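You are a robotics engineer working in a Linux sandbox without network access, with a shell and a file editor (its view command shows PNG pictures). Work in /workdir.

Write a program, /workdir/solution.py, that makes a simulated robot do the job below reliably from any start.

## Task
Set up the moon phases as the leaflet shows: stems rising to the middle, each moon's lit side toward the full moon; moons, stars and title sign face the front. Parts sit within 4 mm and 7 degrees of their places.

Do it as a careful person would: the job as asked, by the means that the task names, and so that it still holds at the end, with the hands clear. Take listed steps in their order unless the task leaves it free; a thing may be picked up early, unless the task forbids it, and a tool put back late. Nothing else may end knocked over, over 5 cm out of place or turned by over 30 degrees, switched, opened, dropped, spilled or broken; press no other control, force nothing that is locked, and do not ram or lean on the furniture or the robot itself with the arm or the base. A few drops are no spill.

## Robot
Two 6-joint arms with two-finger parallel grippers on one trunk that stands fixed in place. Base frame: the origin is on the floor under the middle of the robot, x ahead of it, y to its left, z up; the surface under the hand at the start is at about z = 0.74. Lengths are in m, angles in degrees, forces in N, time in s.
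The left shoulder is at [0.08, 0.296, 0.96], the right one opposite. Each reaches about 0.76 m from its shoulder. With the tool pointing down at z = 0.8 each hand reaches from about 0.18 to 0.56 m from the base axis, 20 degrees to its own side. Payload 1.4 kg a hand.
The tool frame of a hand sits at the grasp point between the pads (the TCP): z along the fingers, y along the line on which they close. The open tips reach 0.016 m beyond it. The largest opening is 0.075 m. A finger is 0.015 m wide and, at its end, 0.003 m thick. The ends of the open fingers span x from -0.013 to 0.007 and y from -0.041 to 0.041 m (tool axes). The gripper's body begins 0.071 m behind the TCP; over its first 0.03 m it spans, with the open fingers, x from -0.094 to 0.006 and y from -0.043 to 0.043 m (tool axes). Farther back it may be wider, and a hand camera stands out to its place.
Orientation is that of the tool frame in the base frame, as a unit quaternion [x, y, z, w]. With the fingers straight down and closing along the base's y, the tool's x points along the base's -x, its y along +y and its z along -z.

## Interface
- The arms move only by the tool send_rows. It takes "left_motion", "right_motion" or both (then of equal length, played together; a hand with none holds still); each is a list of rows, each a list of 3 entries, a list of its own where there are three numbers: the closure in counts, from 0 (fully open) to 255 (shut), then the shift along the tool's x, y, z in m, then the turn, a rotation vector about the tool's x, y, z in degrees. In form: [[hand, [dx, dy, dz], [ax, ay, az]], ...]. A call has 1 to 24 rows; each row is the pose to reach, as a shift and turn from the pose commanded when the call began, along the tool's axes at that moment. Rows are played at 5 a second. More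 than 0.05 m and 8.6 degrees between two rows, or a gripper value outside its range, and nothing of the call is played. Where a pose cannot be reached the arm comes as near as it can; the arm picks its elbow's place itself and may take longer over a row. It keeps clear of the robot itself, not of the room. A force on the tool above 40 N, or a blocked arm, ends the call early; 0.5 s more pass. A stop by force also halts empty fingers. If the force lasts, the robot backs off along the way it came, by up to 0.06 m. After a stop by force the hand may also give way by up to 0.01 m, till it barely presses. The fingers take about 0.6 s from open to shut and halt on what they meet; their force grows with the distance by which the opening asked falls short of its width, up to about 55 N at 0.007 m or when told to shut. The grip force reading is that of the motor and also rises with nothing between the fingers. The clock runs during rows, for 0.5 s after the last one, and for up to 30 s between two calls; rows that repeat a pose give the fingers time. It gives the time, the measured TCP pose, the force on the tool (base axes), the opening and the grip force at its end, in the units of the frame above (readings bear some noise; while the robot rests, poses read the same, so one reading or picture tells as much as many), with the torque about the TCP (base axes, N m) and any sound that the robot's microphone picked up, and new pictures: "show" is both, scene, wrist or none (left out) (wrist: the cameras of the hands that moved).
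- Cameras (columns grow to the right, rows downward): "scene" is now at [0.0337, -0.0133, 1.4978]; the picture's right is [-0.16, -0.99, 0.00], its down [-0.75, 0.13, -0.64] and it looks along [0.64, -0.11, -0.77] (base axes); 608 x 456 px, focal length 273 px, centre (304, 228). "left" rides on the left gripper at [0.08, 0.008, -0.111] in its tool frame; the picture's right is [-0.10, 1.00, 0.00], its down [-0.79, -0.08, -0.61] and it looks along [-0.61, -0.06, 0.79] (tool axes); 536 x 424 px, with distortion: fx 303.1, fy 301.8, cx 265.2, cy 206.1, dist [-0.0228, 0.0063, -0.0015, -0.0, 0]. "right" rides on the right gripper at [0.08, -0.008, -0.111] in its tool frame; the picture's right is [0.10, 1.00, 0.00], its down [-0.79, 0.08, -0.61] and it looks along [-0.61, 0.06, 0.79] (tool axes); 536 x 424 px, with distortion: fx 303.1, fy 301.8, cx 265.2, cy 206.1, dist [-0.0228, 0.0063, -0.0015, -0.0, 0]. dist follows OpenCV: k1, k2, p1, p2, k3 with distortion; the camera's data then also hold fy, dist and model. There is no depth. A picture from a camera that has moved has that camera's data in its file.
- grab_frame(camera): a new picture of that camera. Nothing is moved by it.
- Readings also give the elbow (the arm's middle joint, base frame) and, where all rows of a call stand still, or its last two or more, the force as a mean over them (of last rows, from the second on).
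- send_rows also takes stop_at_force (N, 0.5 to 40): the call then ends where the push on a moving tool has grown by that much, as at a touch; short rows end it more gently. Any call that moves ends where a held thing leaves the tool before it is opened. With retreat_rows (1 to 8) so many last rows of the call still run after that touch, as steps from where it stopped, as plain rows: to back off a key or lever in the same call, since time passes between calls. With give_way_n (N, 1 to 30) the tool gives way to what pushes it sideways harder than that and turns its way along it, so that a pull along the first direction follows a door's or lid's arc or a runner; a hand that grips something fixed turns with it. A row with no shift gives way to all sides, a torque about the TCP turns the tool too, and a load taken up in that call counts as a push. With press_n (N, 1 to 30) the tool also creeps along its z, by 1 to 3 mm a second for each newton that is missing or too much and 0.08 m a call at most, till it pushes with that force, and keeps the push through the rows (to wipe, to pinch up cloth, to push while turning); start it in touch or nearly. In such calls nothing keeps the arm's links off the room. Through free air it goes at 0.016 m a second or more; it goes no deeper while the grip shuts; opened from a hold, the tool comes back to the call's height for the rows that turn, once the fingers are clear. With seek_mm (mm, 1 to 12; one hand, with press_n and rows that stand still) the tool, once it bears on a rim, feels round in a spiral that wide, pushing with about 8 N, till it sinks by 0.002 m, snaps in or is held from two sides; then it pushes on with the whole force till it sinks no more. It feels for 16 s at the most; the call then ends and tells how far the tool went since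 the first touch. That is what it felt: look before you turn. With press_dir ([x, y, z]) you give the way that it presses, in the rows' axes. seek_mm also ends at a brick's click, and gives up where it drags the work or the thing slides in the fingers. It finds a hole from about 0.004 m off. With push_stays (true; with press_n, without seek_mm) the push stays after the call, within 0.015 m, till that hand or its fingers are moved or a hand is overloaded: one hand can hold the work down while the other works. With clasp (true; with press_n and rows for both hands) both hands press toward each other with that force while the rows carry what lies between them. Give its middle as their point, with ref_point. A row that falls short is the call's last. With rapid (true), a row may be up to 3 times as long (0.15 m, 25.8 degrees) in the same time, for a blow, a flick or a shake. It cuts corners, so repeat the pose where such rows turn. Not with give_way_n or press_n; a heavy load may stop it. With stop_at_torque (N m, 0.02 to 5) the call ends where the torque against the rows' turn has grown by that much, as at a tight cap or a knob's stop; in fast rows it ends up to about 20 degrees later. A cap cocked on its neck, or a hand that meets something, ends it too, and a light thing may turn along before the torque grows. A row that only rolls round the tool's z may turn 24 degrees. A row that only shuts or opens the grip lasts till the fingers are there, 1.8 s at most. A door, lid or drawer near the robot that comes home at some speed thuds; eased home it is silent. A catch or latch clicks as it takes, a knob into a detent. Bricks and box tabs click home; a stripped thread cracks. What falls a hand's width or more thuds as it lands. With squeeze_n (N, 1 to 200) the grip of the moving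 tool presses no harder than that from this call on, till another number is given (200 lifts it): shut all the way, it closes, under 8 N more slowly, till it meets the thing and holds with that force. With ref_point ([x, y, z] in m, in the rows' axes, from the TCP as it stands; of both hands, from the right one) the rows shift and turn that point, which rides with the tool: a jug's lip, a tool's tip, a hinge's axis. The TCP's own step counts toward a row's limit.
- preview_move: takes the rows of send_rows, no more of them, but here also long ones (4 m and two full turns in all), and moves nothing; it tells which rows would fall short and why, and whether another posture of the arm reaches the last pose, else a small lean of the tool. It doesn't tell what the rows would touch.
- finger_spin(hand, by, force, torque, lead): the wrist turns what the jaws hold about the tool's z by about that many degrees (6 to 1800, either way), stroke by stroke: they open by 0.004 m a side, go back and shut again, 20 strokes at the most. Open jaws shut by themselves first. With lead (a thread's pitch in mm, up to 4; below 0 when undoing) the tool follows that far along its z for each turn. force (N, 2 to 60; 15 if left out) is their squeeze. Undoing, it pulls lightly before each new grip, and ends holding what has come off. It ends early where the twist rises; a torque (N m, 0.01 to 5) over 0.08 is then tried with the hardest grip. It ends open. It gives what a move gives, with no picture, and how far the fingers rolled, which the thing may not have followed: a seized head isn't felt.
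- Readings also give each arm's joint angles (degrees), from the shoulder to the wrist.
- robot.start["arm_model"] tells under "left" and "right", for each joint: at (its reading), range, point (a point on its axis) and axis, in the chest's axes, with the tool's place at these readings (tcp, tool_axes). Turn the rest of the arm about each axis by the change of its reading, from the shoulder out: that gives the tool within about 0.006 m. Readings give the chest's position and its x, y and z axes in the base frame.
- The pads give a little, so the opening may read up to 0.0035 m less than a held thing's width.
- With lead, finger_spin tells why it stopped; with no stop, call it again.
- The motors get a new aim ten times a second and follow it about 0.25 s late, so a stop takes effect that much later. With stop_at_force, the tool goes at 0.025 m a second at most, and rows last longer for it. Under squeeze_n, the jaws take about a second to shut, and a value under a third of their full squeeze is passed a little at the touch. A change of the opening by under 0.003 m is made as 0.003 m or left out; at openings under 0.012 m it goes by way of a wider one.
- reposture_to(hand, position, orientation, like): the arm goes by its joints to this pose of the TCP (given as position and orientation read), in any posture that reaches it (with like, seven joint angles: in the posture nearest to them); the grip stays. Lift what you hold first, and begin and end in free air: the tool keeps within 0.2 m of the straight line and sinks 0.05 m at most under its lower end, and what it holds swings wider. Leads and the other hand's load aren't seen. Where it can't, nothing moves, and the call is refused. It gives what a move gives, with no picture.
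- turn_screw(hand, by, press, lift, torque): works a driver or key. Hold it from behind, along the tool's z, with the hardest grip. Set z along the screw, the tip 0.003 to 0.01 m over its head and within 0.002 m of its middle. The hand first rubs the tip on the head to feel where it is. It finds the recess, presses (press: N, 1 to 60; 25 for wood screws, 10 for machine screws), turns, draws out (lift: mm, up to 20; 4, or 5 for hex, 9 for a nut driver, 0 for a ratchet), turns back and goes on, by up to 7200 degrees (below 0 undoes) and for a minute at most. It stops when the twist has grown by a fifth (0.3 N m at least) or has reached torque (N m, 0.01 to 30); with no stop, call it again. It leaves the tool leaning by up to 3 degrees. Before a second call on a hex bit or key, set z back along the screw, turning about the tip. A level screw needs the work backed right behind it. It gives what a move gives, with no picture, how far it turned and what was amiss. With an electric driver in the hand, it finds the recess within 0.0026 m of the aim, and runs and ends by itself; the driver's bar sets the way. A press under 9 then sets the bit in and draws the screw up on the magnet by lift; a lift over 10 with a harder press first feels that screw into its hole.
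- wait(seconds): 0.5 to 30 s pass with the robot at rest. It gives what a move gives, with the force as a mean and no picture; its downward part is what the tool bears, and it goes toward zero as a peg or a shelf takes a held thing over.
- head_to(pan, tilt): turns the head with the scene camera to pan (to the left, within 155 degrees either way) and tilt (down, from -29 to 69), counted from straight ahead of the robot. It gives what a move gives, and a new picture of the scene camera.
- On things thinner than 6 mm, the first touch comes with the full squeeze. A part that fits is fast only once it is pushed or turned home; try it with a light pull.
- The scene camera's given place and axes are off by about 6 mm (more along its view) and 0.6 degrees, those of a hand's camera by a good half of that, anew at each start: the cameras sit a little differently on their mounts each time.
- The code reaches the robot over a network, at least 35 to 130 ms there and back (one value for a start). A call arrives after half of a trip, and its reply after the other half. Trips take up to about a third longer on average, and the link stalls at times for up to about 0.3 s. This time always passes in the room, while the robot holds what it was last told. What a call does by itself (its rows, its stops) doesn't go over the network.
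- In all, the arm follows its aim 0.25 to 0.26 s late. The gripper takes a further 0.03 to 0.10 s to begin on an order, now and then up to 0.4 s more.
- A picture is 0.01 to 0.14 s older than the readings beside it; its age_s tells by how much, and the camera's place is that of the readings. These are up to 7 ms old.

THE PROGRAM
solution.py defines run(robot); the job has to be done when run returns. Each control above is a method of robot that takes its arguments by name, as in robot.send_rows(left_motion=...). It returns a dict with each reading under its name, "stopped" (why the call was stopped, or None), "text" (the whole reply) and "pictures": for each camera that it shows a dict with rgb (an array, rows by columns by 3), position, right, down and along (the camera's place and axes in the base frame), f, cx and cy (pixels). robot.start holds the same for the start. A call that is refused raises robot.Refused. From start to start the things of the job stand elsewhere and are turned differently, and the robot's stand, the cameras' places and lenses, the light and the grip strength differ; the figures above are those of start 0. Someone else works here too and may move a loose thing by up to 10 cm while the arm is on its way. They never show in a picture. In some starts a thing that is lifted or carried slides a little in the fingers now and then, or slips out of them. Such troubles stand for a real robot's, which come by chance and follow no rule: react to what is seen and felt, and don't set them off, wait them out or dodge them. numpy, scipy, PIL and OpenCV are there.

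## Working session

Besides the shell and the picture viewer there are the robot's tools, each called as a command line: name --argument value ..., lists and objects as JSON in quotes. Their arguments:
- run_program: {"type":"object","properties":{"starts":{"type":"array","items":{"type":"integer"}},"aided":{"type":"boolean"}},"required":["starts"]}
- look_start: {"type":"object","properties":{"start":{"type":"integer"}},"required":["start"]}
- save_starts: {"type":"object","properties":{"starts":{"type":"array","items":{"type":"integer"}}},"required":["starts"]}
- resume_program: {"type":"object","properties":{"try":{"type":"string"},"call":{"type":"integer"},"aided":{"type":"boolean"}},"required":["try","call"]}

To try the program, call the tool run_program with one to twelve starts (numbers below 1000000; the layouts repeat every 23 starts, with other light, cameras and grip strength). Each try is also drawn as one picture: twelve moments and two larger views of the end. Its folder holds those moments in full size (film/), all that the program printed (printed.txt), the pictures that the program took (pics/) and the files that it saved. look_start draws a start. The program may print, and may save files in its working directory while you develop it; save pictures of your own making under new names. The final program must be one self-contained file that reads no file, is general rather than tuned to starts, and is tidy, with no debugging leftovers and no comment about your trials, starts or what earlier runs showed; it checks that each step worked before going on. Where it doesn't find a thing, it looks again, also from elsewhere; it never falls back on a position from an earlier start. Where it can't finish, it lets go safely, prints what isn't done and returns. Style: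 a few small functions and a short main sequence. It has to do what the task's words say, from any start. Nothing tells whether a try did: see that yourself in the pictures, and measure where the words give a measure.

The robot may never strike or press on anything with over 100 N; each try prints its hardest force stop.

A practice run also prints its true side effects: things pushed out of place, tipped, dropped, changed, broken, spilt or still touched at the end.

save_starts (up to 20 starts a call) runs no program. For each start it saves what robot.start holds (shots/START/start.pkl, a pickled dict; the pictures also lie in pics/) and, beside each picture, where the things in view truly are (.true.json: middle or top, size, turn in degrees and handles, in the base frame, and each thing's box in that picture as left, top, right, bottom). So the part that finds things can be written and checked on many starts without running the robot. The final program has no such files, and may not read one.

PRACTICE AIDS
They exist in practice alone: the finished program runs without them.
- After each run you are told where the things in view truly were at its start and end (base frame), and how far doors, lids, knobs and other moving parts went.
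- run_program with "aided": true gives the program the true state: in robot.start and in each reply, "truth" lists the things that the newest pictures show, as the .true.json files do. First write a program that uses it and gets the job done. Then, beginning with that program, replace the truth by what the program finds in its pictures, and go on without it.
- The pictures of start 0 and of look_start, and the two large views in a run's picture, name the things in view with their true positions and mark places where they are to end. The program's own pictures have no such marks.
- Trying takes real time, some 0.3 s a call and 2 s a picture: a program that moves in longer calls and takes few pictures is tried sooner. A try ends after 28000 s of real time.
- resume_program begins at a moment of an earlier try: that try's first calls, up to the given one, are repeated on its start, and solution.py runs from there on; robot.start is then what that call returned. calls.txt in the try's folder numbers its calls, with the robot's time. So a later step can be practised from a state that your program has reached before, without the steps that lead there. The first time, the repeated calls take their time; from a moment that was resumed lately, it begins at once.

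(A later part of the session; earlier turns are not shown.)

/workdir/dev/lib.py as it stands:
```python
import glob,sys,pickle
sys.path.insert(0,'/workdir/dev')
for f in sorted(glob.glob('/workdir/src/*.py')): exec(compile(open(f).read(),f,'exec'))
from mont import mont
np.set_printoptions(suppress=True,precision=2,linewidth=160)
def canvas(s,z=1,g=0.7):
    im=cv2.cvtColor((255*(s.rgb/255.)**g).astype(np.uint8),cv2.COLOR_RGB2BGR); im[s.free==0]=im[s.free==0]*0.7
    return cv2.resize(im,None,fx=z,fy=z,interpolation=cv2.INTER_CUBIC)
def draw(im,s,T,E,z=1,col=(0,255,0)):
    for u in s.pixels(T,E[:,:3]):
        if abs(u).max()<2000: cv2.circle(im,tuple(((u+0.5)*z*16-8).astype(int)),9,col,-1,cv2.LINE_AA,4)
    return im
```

View /workdir/v/a.png

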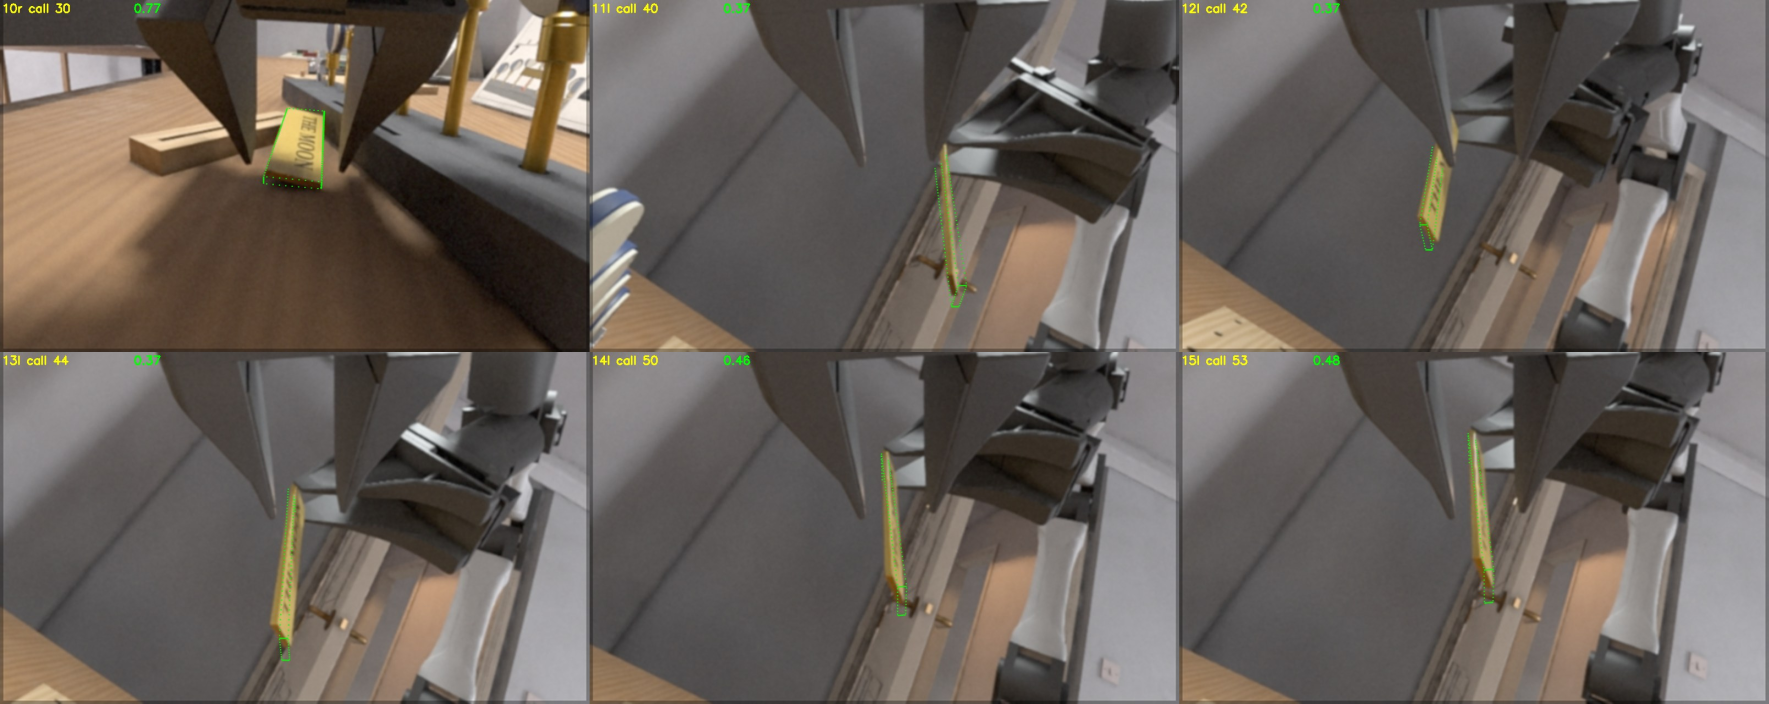

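```bash
cd /workdir && ls && wc -l src/*.py && cat dev/sol_whole.py && cat dev/sm.sh
```

```text
dbg
dev
pics
runs
shots
solution.py
src
start0
v
   208 src/a_geom.py
   262 src/b_vision.py
   224 src/c_things.py
    95 src/d_survey.py
    95 src/d_tmoons.py
    29 src/d_usign.py
   288 src/e_arm.py
   101 src/f_plan.py
    73 src/f_route.py
   370 src/g_steps.py
   359 src/h_loose.py
   209 src/i_job.py
  2313 total
exec(open('/workdir/dev/lib.py').read()); exec(open('/workdir/dev/hooks.py').read())
def run(robot):
    G['job']=Job(Spy(robot)); whole(G['job'])
for r in /workdir/runs/$1_start*; do echo "$(basename $r): $(grep CHECK $r/dbg/log.txt | sed "s/ moon//g; s/yaw //g; s/tilt /t/g; s/'//g; s/star 3[89][0-9.]*mm[^,]*,//; s/title sign unseen//" | cut -c1-200) ends=$(grep -c ' ends ' $r/dbg/log.txt) parts=$(grep -c ^PART $r/dbg/log.txt) minq=$(grep -o ' q 0\.[0-9]*' $r/dbg/log.txt | sort | head -1)"; done
```

```bash
cd /workdir && cat src/i_job.py && cat src/g_steps.py
```

```text
# ---------------------------------------------------------------- the job

class Job:
    def __init__(self, robot):
        self.robot, self.kit, self.head_error, self.first_sight, self.sign_read = robot, Kit(), np.zeros(3), None, False
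        self.arms = [Arm(robot, self.kit, name) for name in ("left", "right")]
        self.arms[0].other, self.arms[1].other = self.arms[::-1]

    def survey(self):
        """Maps the table with the head camera, the arms out of the way."""
        for arm in self.arms:
            arm.park()
        for pan, tilt in ((0, 60), (15, 55), (-15, 55)):
            shot = Shot(self.robot.head_to(pan=pan, tilt=tilt)["pictures"]["scene"])
            shot.camera = shift(*self.head_error) @ shot.camera
            missing = map_table(self.kit, shot)
            if not missing:
                break
        if not all(board.known for board in missing):
            raise Setback("cannot find the " + " and the ".join(board.name for board in missing))
        return shot

    def calibrate(self):
        """Lets each hand find its fingers and its rack, and shifts the map to where the hands see it."""
        for arm, rack in zip(self.arms, (self.kit.moon_rack, self.kit.stem_rack)):
            spot = put(rack.pose, [0, 0, 0.02])
            for heading in (0, 30, -30):
                look_from(arm, spot, bearing(arm, spot) + heading, 5)
                if arm.find_fingers():
                    break
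                print("SETBACK (fingers not found)")
            arm.wood = board_tone(arm.past_hands(arm.locate(rack, wide=True)), rack)
        self.head_error = -np.mean([arm.error[6:] for arm in self.arms], 0) * [1, 1, 0]
        for thing in self.kit.boards + [self.kit.leaflet]:
            if thing.local is not None:
                thing.local = shift(*self.head_error) @ thing.local
        for arm in self.arms:
            arm.error[6:] += self.head_error
            arm.usual = arm.error.copy()

    def bring_stand(self):
        for _ in range(6):
            route, gain = stand_route(self.kit)
            print("route", len(route), gain, route[0][:2, 3], yaw_of(route[0]), route[-1][:2, 3], yaw_of(route[-1]))
            if gain < 1.5 or len(route) < 3:
                return
            arm, grip, count = plan_slide(self.arms, route)
            slide(arm, grip, route[:count])
            self.survey()

    def find_moons(self):
        arm, rack, views = self.arms[0], self.kit.moon_rack, []
        spot = put(rack.pose, [0, 0, 0.035])
        for heading, tilt in ((-45, 20), (0, 30), (45, 20)):
            look_from(arm, spot, bearing(arm, spot) + heading, tilt)
            views.append(arm.past_hands(arm.locate(rack)))
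        name_moons(self.kit, self.kit.moons, views)

    def prepare(self):
        for step in (self.survey, self.calibrate, self.find_moons, self.survey, self.bring_stand):
            self.persist(step)
        self.first_sight = self.survey()
        for part in self.kit.parts:
            part.seats = [(part.on, part.local), (self.kit.stand, part.place)]

    def likely_spots(self, part):
        """Where a lost part may be: in a seat, on the table or caught on other parts below where it was, or where something is new."""
        last, others = put(part.last_seen, [0, 0, part.middle]), self.kit.cloud(self.kit.leaflet)
        news = list(new_spots(self.kit, self.first_sight, self.survey(), last))
        seats = [put(board.pose @ local, [0, 0, part.middle]) for board, local in part.seats]
        below = others[(norm((others - last)[:, :2], axis=1) < 0.04) & (others[:, 2] < last[2] + 0.03), 2].max(initial=0)
        return ([seat for seat in seats if norm(seat - last) < 0.01] + [news[0], np.r_[last[:2], TABLE + 0.02]]
                + [np.r_[last[:2], below]] * int(below > TABLE + 0.06) + news[1:])

    def find_part(self, part):
        """Searches the likely spots, from several sides, till the part is seen clearly; else takes the best that was seen."""
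        if part.known:
            part.lose()
        spots, finds = self.likely_spots(part), [(0, None, None)]
        for heading, least in ((0, 0.56), (50, 0.5), (-50, 0.45)):
            for spot in spots:
                if finds[-1][0] < 0.68:
                    with suppress(Blocked):
                        finds.append(find_near(self.arms[int(spot[1] < 0)], part, spot, heading))
            quality, on, local = max(finds, key=lambda found: found[0])
            if quality > least:
                part.on, part.local = on, local
                print("   at rest", put(part.pose, [0, 0, part.middle]) * 1000, lean_of(part.pose))
                return
        raise Blocked(f"the {part.name} is nowhere to be seen")

    def seated(self, part):
        return part.on is self.kit.stand and part.local[2, 3] < part.place[2, 3] + 0.0035 and lean_of(part.local) < 10

    def done(self, part):
        return self.seated(part) and straight(part)

    def set_part(self, part):
        if part.on is None:
            self.find_part(part)
        if part.on is None:
            retrieve(self.arms, part)
        elif part.on in self.kit.boards and not self.seated(part):
            pick(self.arms, part)
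        if part.passing:
            hand_over(part.on, part)
        if part.on in self.arms:
            place(part.on, part)
        twist(self.arms, part)

    def build(self):
        """Sets the parts in their order. One that is blocked waits till another is set."""
        tries, waiting = dict.fromkeys(self.kit.parts, 0), []
        while True:
            ready = [part for part in self.kit.parts if not self.done(part) and tries[part] < 7 and part not in waiting
                     and (part.stem is None or self.done(part.stem))]
            if not ready:
                return
            part = ready[0]
            tries[part] += 1
            try:
                self.set_part(part)
                waiting.clear()
            except Setback as setback:
                self.recover(setback, part)
                if part.on in self.arms and tries[part] in (4, 7):
                    self.persist(lay_down, part.on, part)
                elif part.on not in self.arms and isinstance(setback, Blocked):
                    tries[part] -= part.known
                    waiting.append(part)

    def inspect(self, aside):
        """Looks at the stand from four places and measures what is on it; a part that is not seen there is lost."""
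        stand, views, maps = self.kit.stand, [], []
        for arm in self.arms:
            arm.other.park()
            for along, heading in ((-0.02, -5), (0.08, -35)):
                look_from(arm, put(stand.pose, [-along * arm.side, 0, 0.11]), yaw_of(stand.pose) + 90 + heading * arm.side + aside, 20)
                views.append(arm.past_hands(arm.locate(stand)))
                maps.append(colour_maps(views[-1], arm.wood))
        self.arms[1].park()
        crowned = [moon.stem for moon in self.kit.moons if moon.on is stand]
        for part in self.kit.parts:
            if part.on is stand and part not in crowned:
                try:
                    measure_standing(self.arms[0], part, views, loosely=True)
                    self.arms[0].log("final " + part.name, between(part.place, part.local))
                    print("      ", true_error(self.kit, part), "off", off_place(part) * 1000)
                except Missing:
                    print("SETBACK missing at the end", part.name)
                    part.lose()
        for moon in self.kit.moons:
            if moon.on is stand and lit_side_wrong(moon, views, maps):
                print("SETBACK lit side wrong", moon.name)
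                moon.local = moon.local @ turn("z", 180)
        self.sign_read = self.kit.sign.on is stand and max(legibility(view, self.kit.sign.pose) for view in views) > 0.5
        print("   sign read", self.sign_read)

    def recover(self, setback, thing):
        """Draws back, notes what has failed or gone missing and maps the table anew."""
        print("SETBACK", setback)
        thing.failed, thing.tried = thing.failed + thing.tried, []
        if isinstance(setback, Missing) and setback.part is thing and thing.on not in self.arms and thing in self.kit.parts:
            thing.lose()
        for last in (False, False, True):
            for arm in self.arms:
                arm.retreat()
                arm.error, arm.last_fix, arm.located = arm.usual.copy(), np.zeros(3), set()
            with suppress(*[] if last else [Setback]):
                return self.survey()

    def persist(self, step, *args):
        for _ in range(3):
            try:
                return step(*args)
            except Setback as setback:
                self.recover(setback, self.kit.stand)
        return step(*args)

    def withdraw(self):
        """Puts down what a hand still holds and takes both hands clear."""
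        for arm in self.arms:
            if arm.held:
                with suppress(Setback):
                    lay_down(arm, arm.held)
        for arm in self.arms:
            with suppress(Setback):
                arm.park()

    def undone(self):
        return [part.name for part in self.kit.parts if not self.done(part) or part is self.kit.sign and not self.sign_read]


def run(robot):
    job = Job(robot)
    try:
        job.prepare()
        for aside in (0, 25, -25, 0, 25):
            job.build()
            job.persist(job.inspect, aside)
            if not job.undone():
                break
    except Setback as setback:
        print("Gave up:", setback)
    job.withdraw()
    if job.undone():
        print("Not done:", ", ".join(job.undone()))


# ---------------------------------------------------------------- taking and setting parts

def disturbed(part):
    """Poses that a part in its seat may have after a knock: turned, or tipped together with its stem."""
    poses = [part.pose @ turn("z", yaw) for yaw in range(-80, 90, 20) if part.period and not part.lean]
    if part.stem and part.on is part.stem.on:
        foot = part.on.pose @ upright(*put(part.place, [0, 0, -0.03]), yaw_of(part.local))
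        poses += [foot @ turn("z", a) @ turn("x", 4) @ turn("z", -a) @ shift(z=0.03) for a in range(0, 360, 60)]
    return poses


def measure_standing(arm, part, views, loosely=False):
    """Refines the pose of a part that stands on a board, unless it is hidden; loosely, if it may not sit right."""
    board = part.on
    model = arm.view_of(part, part.pose, max(0.0, board.size[2] - part.local[2, 3] + 0.002))
    if sum(len(model(view.eye(part.pose))) for view in views) >= 14:
        play = np.array(part.play) * ([1.5, 1.5, 6, 1.5, 1.5, 1] if loosely else 1)
        seen, quality = fit(views, model, part.pose, play, (7, 5, 3, 2, 2)[not loosely:])
        if len(views) > 1 and loosely and quality < 0.8:
            seen, quality = max([(seen, quality)] + [fit(views, model, T, play, (5, 3, 2, 2)) for T in disturbed(part)],
                                key=lambda found: found[1] + 0.06 * (found[0] is seen))
        if quality < 0.4 and board is arm.kit.moon_rack:
            seen, quality = search(views[0], model, part.pose, play * [2, 2, 1, 1, 1, 1], 14)
        if quality < (0.4 if loosely or part.stem else 0.27):
            raise Missing(part)
        part.local = inv(board.pose) @ seen


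def look_at(arm, thing):
    view = arm.locate(thing.on or thing)
    if thing.on:
        measure_standing(arm, thing, [view])


def by_brass(shot, tone):
    """The picture with only those edges counting that lie next to brass or its glare."""
    return shot.changed(likely=cv2.dilate(colour_maps(shot, tone)[..., 1] + (shot.rgb[..., 1] > 228) * shot.free, np.ones((3, 3))))


def fit_held(arm, own, side, low):
    """The poses of a hand and of its load that fit this hand's picture and the other's, and the tallies of the fit."""
    part, stand, pads = arm.held, arm.kit.stand, arm.pose @ shift(z=0.006)
    to_part, to_stand, model = inv(pads) @ part.pose, inv(pads) @ stand.pose, arm.view_of(part, pads, low)
    terms = [(side, model, lambda x: pads @ nudge(x[:6]) @ nudge(x[6:])),
             (own, model, lambda x: pads @ nudge(x[6:])),
             (arm.past_hands(own.changed(likely=np.ones_like(own.likely))), arm.kit.model(stand),
              lambda x: pads @ inv(nudge(x[:6])) @ to_stand)]
    x, tally = adjust(terms, [0.006, 0.006, 0.006, 1.5, 1.5, 1.5, 0.0015, 0.0007, 0.0015, 1, 2, 1], np.zeros(12))
    return pads @ nudge(x[:6]) @ shift(z=-0.006), shift(z=0.006) @ nudge(x[6:]) @ to_part, tally


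def likeliest_slip(arm, views):
    """The pose in the hand that fits the pictures best, of all that a part gets by sliding and turning between the pads."""
    part, pads = arm.held, shift(z=0.006)
    slips = lattice(span(-0.012, 0.012, 0.0015), span(-0.033, 0.015, 0.0015), span(-45, 45, 2.5))
    along, model = part.local[:3, 2], arm.view_of(part, arm.pose)
    across = np.cross([0, 1, 0], along)
    moves = [pads @ turn("y", angle) @ shift(*a * across + b * along - pads[:3, 3]) for a, b, angle in slips]
    gripped = cdist((inv(moves @ part.local) @ pads)[:, :3, 3], part.points).min(1) < 0.009
    total = sum(votes(shot.past(arm.kit.but(part, part.stem)), model(shot.eye(arm.pose)), arm.pose @ moves) for shot in views)
    return moves[((total - abs(slips) @ [200, 150, 0.2]) * gripped).argmax()] @ part.local


def measure_held(arm, views, low=0.0, carried=False):
    """Refines the poses of a hand and of its load by the pictures of both hands; tells whether the other one sees the load."""
    part = arm.held
    pair = [by_brass(shot, board_tone(shot, arm.kit.stand)) for shot in views] if isinstance(part, Stem) else views
    fits = [fit_held(arm, *pair, low)]
    if carried or share(fits[0][2][0]) < 0.6 and not low:
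        part.local = likeliest_slip(arm, pair)
        fits.append(fit_held(arm, *pair, low))
    print("      merits", [(f[2][:2].ravel().round(), (f[2][:2] @ [1, -0.55]).sum().round()) for f in fits], between(fits[0][1], fits[-1][1])[:3] * 1000)
    true_pose, part.local, tally = fits[np.argmax([(f[2][:2] @ [1, -0.55]).sum() - 14 * k for k, f in enumerate(fits)])]
    arm.log(f"hand {share(tally).round(2)} {tally[0, 1]}", between(arm.pose, true_pose))
    arm.learn(true_pose)
    views[0].camera = arm.pose @ arm.mount
    return tally[0, 0] > 0.45 * tally[0, 1] - 3


def both_views(arm):
    return [each.locate(arm.kit.stand) for each in (arm, arm.other)]


def look_from(arm, spot, heading, tilt, distance=0.28, shunned=None):
    """Brings the hand's camera to see a spot from near a heading and tilt, and not along the shunned heading."""
    cloud, options = near(arm.obstacles(), shift(*spot), 0.6), []
    for yaw, lean in itertools.product(range(-80, 81, 10), range(-10, 51, 10)):
        R = hand(heading + yaw, lean)
        for extra, aside in itertools.product((0, 0.04, 0.08, 0.12), (-0.3, 0, 0.3)):
            T = shift(*spot - put(R @ arm.mount, (distance + extra) * np.array([aside, -0.22, 0.975]))) @ R
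            sight = np.degrees(np.arctan2(*(spot - (T @ arm.mount)[:3, 3])[1::-1]))
            along = 0 if shunned is None else max(0, 1 - abs(wrap(sight - shunned, 180)) / 25)
            options.append((-(wrap(sight - heading) / 60) ** 2 / 2 - abs(lean - tilt) / 200 - 2 * extra - abs(aside) / 2 - along, T))
    easy, best = arm.ease(np.array([T for _, T in options])), []
    for score, T in sorted([(s + min(e / 12, 1), T) for (s, T), e in zip(options, easy) if e > 4], key=lambda o: -o[0]):
        if len(best) < 6 or score > best[-1][0]:
            score -= 4 * max(0, 1 - arm.room(T, OPEN, cloud) / 0.03) + blindness(arm, T, spot, cloud)
            best = sorted(best + [(score, T)], key=lambda b: -b[0])[:6]
    arm.travel(*[T for _, T in best], gap=OPEN)


def bearing(arm, spot):
    return np.degrees(np.arctan2(spot[1] - 0.3 * arm.side, spot[0] - 0.06))


def watch(arm, spot, aside=0):
    """Brings this hand's camera to see a spot at about a right angle to the other hand's view."""
    sight = spot - (arm.other.pose @ arm.other.mount)[:3, 3]
    across = np.degrees(np.arctan2(sight[1], sight[0])) + 90
    own = bearing(arm, spot)
    look_from(arm, spot, own + 0.8 * wrap(across - own, 180) + aside, 25, 0.22, yaw_of(arm.kit.stand.pose))


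def standoff(arm, T, gap, least=0.04):
    """The nearest pose behind T that has room for the errors of a long move."""
    cloud = arm.kit.cloud()
    poses = [T @ shift(z=-back) for back in span(least, 0.1, 0.01)]
    poses = [P for P in poses if arm.ease(P) > 0] or poses[:1]
    return max(poses, key=lambda P: min(clearance(P, gap, cloud), 0.018))


def shut_on(arm, part, width, gap):
    arm.fingers(0)
    print("   opening", arm.opening)
    if not max(width - 0.0065, 0.001) < arm.opening < width + 0.004:
        arm.fingers(gap)
        raise Missing(part)
    arm.rest_here()


def grasp(arm, part, grip, width):
    """Brings the fingers round a standing part by sight, shuts them and checks that it is between them."""
    cloud, part.tried = arm.kit.cloud(part, part.stem), [(arm, grip)]
    gap = width + SPARE * (2 if clearance(part.pose @ grip, width + 2 * SPARE, cloud) > 0.003 else 1.25)
    arm.other.park()
    arm.travel(standoff(arm, part.pose @ grip, gap), gap=gap)
    look_at(arm, part)
    arm.glide(part.pose @ grip @ shift(z=-0.04), part.pose @ grip @ shift(z=-0.025))
    for tolerance in (0.0035, 0.0035, 0.0035, 0.005, 0.008):
        arm.rest_here()
        look_at(arm, part)
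        miss = between(arm.pose, part.pose @ grip)
        arm.log("grasp", miss)
        if norm(miss[:3] * [1, 3, 1]) < tolerance:
            break
        if abs(miss[1]) > max(0.005, (gap - width) / 2 - 0.002):
            arm.glide(arm.pose @ shift(z=min(0, miss[2] - 0.04)), *[part.pose @ grip @ shift(z=-back) for back in (0.04, 0.025)])
        elif norm(miss[:3]) < 0.01:
            arm.settle(part.pose @ grip, [0, 0, 0], 0.001)
        else:
            arm.glide(part.pose @ grip)
    else:
        raise Setback(f"the {arm.name} hand does not get to the {part.name}")
    shut_on(arm, part, width, gap)
    look_at(arm, part)
    offset = between(arm.pose, part.pose @ grip)
    arm.log("in hand", offset)
    if norm(offset[:3]) > 0.009:
        raise Setback(f"the {part.name} sits badly in the {arm.name} hand")
    part.on, part.local = arm, nudge(offset * [1, 0, 1, 0, 1, 0]) @ inv(grip)


def release(arm, part, width, watched=False):
    """Lets go of a part that sits in the stand, draws back and looks how it stands.

    The leaning sign drops upright between the half open fingers, which then open wide so as not to tip it again.
    """
    stand = arm.kit.stand
    local = inv(stand.pose) @ part.pose
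    part.on, part.local = stand, upright(*part.place[:3, 3], yaw_of(local))
    if part.lean:
        arm.relax()
        arm.fingers(0.0125)
    arm.fingers(0.024 if part.lean else width + SPARE)
    arm.glide(arm.pose @ shift(z=-0.025), standoff(arm, arm.pose, arm.gap))
    measure_standing(arm, part, both_views(arm) if watched else [arm.locate(stand)], loosely=True)
    arm.log("stands", between(part.place, part.local))


def right_up(arm, part):
    """A moon that is heavier on its lit side sags that way, so it is levered a little to its dark side."""
    if part.stem:
        seat, weight = upright(*put(arm.kit.stand.pose @ part.place, [0, 0, -0.004]), yaw_of(part.pose)), min(1 + part.terminator, 1)
        for out, lean in weight * np.array([(0.0035, 6), (0.001, 3)]):
            ways = [seat @ way @ inv(part.local) for way in (shift(-out) @ turn("y", -lean), shift(-out - lean / 2500))]
            arm.glide(max(ways, key=lambda T: min(arm.ease(T), 3)), step=0.002)


def entrance(kit, part, yaw):
    """The pose of a part that is about to enter its hole, or to slip over its stem."""
    T = kit.stand.pose @ part.place @ upright(0, 0, part.depth, yaw) @ turn("x", part.lean)
    if part.stem:
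        T[:3, 3] = put(part.stem.pose, [0, 0, part.stem.length])
    return T


def align(arm, part, yaw, offset):
    """Brings the held part to a pose given from its entrance, by the sight of both hands; tells whether they see it."""
    for attempt in range(5):
        views = both_views(arm)
        if not measure_held(arm, views, carried=attempt == 0):
            print("SETBACK (unseen in align)")
            return False
        if part.stem:
            measure_standing(arm, part.stem, views)
        goal = entrance(arm.kit, part, yaw) @ offset
        miss = between(goal, part.pose)
        arm.log("align", miss)
        if attempt and norm(miss[:2]) < 0.0009 and abs(miss[2]) < 0.0025 and norm(miss[3:]) < np.radians(1.5):
            break
        arm.settle(goal @ inv(part.local), part.local[:3, 3])
    return True


def sink(arm, part, mouth):
    """Lowers the held part in small steps, pushing only lightly; tells whether it went in."""
    lead = 0.0
    while True:
        sunk = mouth[2, 3] - part.pose[2, 3]
        arm.log(f"sink {lead:.4f}", between(mouth, part.pose))
        if sunk > part.depth - 0.002 or lead > (0.012 if sunk > 0.002 else 0.0065):
            return sunk > 0.6 * part.depth
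        step = 0.004 if sunk > 0.002 else 0.0025
        drift = (mouth - part.pose)[:2, 3]
        if norm(drift) > 0.006:
            return False
        arm.play([shift(*drift * k / 4, -step * k / 2) @ arm.aim for k in (1, 2)])
        lead += step - (mouth[2, 3] - part.pose[2, 3] - sunk)


def plug_in(arm, part, yaw, attempt):
    """One try at getting a pin into its hole or a socket over its stem."""
    aside = shift(*0.001 * np.array([(0, 0), (0, 0), (0, 0), (1, 0), (-1, 0), (0, 1), (0, -1)][attempt]))
    if not (align(arm, part, yaw, aside @ shift(z=0.003)) and sink(arm, part, entrance(arm.kit, part, yaw) @ aside)):
        return False
    seen = measure_held(arm, both_views(arm), 0 if part.stem else part.depth + 0.002)
    miss = between(entrance(arm.kit, part, yaw), part.pose)
    arm.log("seated", miss)
    return seen and norm(miss[:2]) < 0.0045 and miss[2] < -0.5 * part.depth


def slot_in(arm, sign, yaw, attempt):
    """One try at the slot: the end farther from the grip dips in first, then strokes along the slot work the rest in."""
    far = 1 if inv(sign.local)[0, 3] < 0 else -1

    def at(x, y, z, pitch):
        return turn("x", -sign.lean) @ shift(far * x / 1000, y / 1000, z / 1000) @ turn("y", far * pitch) @ turn("x", sign.lean)

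    def stroke(*goal):
        mouth = entrance(arm.kit, sign, yaw)
        arm.glide(mouth @ at(*goal) @ inv(sign.local), step=0.003)
        arm.log("slot", between(mouth @ turn("x", -sign.lean), sign.pose))
        return 1000 * between(mouth @ turn("x", -sign.lean), sign.pose)[1:3]
    behind = (1, 0, 2)[attempt % 3]
    if not align(arm, sign, yaw, at(-1, behind, 5, 1)):
        return False
    stroke(-1, behind, -3, 1)
    stroke(16, 0, -3, 1)
    for along, pull in ((10, 6), (-12, 9), (12, 12), (-12, 15), (12, 18)):
        behind, height = stroke(along, -pull, -5, 0)
        if height < -1.5 or behind < -3:
            break
    for along, down in ((-14, 6), (14, 7), (0, 13)):
        stroke(along, -1 - pull / 2, -down, 0)
    seen = measure_held(arm, both_views(arm), 0.005)
    ends = put(inv(arm.kit.stand.pose @ sign.place) @ sign.pose, [(-0.05, 0, 0), (0.05, 0, 0)])
    print("   ends", ends.ravel() * 1000)
    return seen and abs(ends[:, 1]).max() < 0.003 and ends[:, 2].max() < sign.depth - 0.002


def insert(arm, part, yaw):
    mouth = entrance(arm.kit, part, yaw)
    arm.travel(mouth @ shift(z=0.02) @ inv(part.local))
    arm.locate(arm.kit.stand)
    for attempt in range(7):
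        if attempt % 2 == 0:
            watch(arm.other, put(mouth, [0, 0, 0.005]), (0, -35, 35, 0)[attempt // 2])
        if (slot_in if part.lean else plug_in)(arm, part, yaw, attempt):
            return
        arm.draw_up(mouth[2, 3] + 0.012 - part.pose[2, 3])
    raise Setback(f"the {part.name} does not go in")


def pick(arms, part):
    arm, grip, width, yaw = plan_transfer(arms, part)
    print(part.name, arm.name, width, "tilt", round(lean_of(grip @ turn("y", 180))), grip[:3, 3], yaw, arms[0].merit)
    part.local = part.local @ turn("z", yaw)
    grasp(arm, part, grip, width)
    arm.glide(shift(z=0.035) @ arm.pose, step=0.006)


def place(arm, part):
    kit, width = arm.kit, arm.opening
    yaw = place_options(arm, part, inv(part.local), width, near(kit.cloud(part, part.stem), kit.stand.pose @ part.place))[1]
    print("   place", yaw)
    insert(arm, part, yaw)
    right_up(arm, part)
    release(arm, part, width, watched=True)


def off_front(part):
    return wrap(yaw_of(part.place) - yaw_of(part.local), part.period) if part.period else 0


def off_place(part):
    return norm(put(part.local - part.place, [0, 0, part.middle])[:2])


def straight(part):
    return abs(off_front(part)) < 3.5 and (part.stem is None or off_place(part) < 0.0033)


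def turn_held(arm, part, swing, end):
    """Turns a gripped part in its seat by about the swing, till its yaw is the end."""
    stand = arm.kit.stand
    seat = put(stand.pose @ part.place, [0, 0, -0.003])
    for _ in range(3):
        now = yaw_of(part.pose)
        swing += wrap(end - now - swing, part.period)
        arm.log(f"swing {swing:.1f}", between(stand.pose @ part.place, part.pose))
        if abs(swing) < 1:
            return
        arm.glide(*[upright(*seat, now + a) @ inv(part.local) for a in span(0, swing, 8)[1:]])
        arm.lag[[0, 4, 5]] = (joints(arm.side, arm.read) - joints(arm.side, arm.aim))[[0, 4, 5]]
        arm.locate(stand)
        swing = 0


def twist(arms, part):
    """Turns a part in its seat, in as many strokes as it takes, till it faces the front and stands upright."""
    for _ in range(6):
        if straight(part):
            return
        angle = off_front(part)
        arm, grip, width, swing = plan_twist(arms, part, angle)
        print(" twist", part.name, arm.name, width, "tilt", round(lean_of(grip @ turn("y", 180))), grip[:3, 3], angle, swing, arms[0].merit)
        end = yaw_of(part.pose) + swing
        grasp(arm, part, grip, width)
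        try:
            turn_held(arm, part, swing, end)
            right_up(arm, part)
        finally:
            release(arm, part, width)
    raise Setback(f"the {part.name} does not turn to the front")


def slide(arm, grip, route):
    """Slides the stand along a route with part of its weight taken up, leading it by as much as it trails."""
    stand, lead = arm.kit.stand, np.zeros(3)

    def short_of(T):
        return np.r_[(T - stand.pose)[:2, 3], wrap(yaw_of(T) - yaw_of(stand.pose))]
    grasp(arm, stand, grip, stand.size[1])
    try:
        for T in route[:-1:2] + route[-1:] * 4:
            if T is route[-1] and (abs(short_of(T)) < [0.005, 0.005, 2]).all():
                break
            x, y, yaw = np.clip(lead + 0.5 * short_of(T), [-0.045, -0.045, -10], [0.045, 0.045, 10])
            arm.glide(shift(x, y, 0.031) @ T @ turn("z", yaw) @ inv(stand.local))
            print("   slide", short_of(T) * [1000, 1000, 1], lead * [1000, 1000, 1])
            lead = np.clip(lead + 0.6 * short_of(T), [-0.035, -0.035, -8], [0.035, 0.035, 8])
            if (abs(short_of(T)) > [0.04, 0.04, 15]).any():
                raise Setback("the stand does not follow")
    finally:
        stand.on, stand.local = None, level(stand.pose)
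        arm.relax()
        arm.fingers(OPEN)
        arm.glide(arm.pose @ shift(z=-0.05))
```

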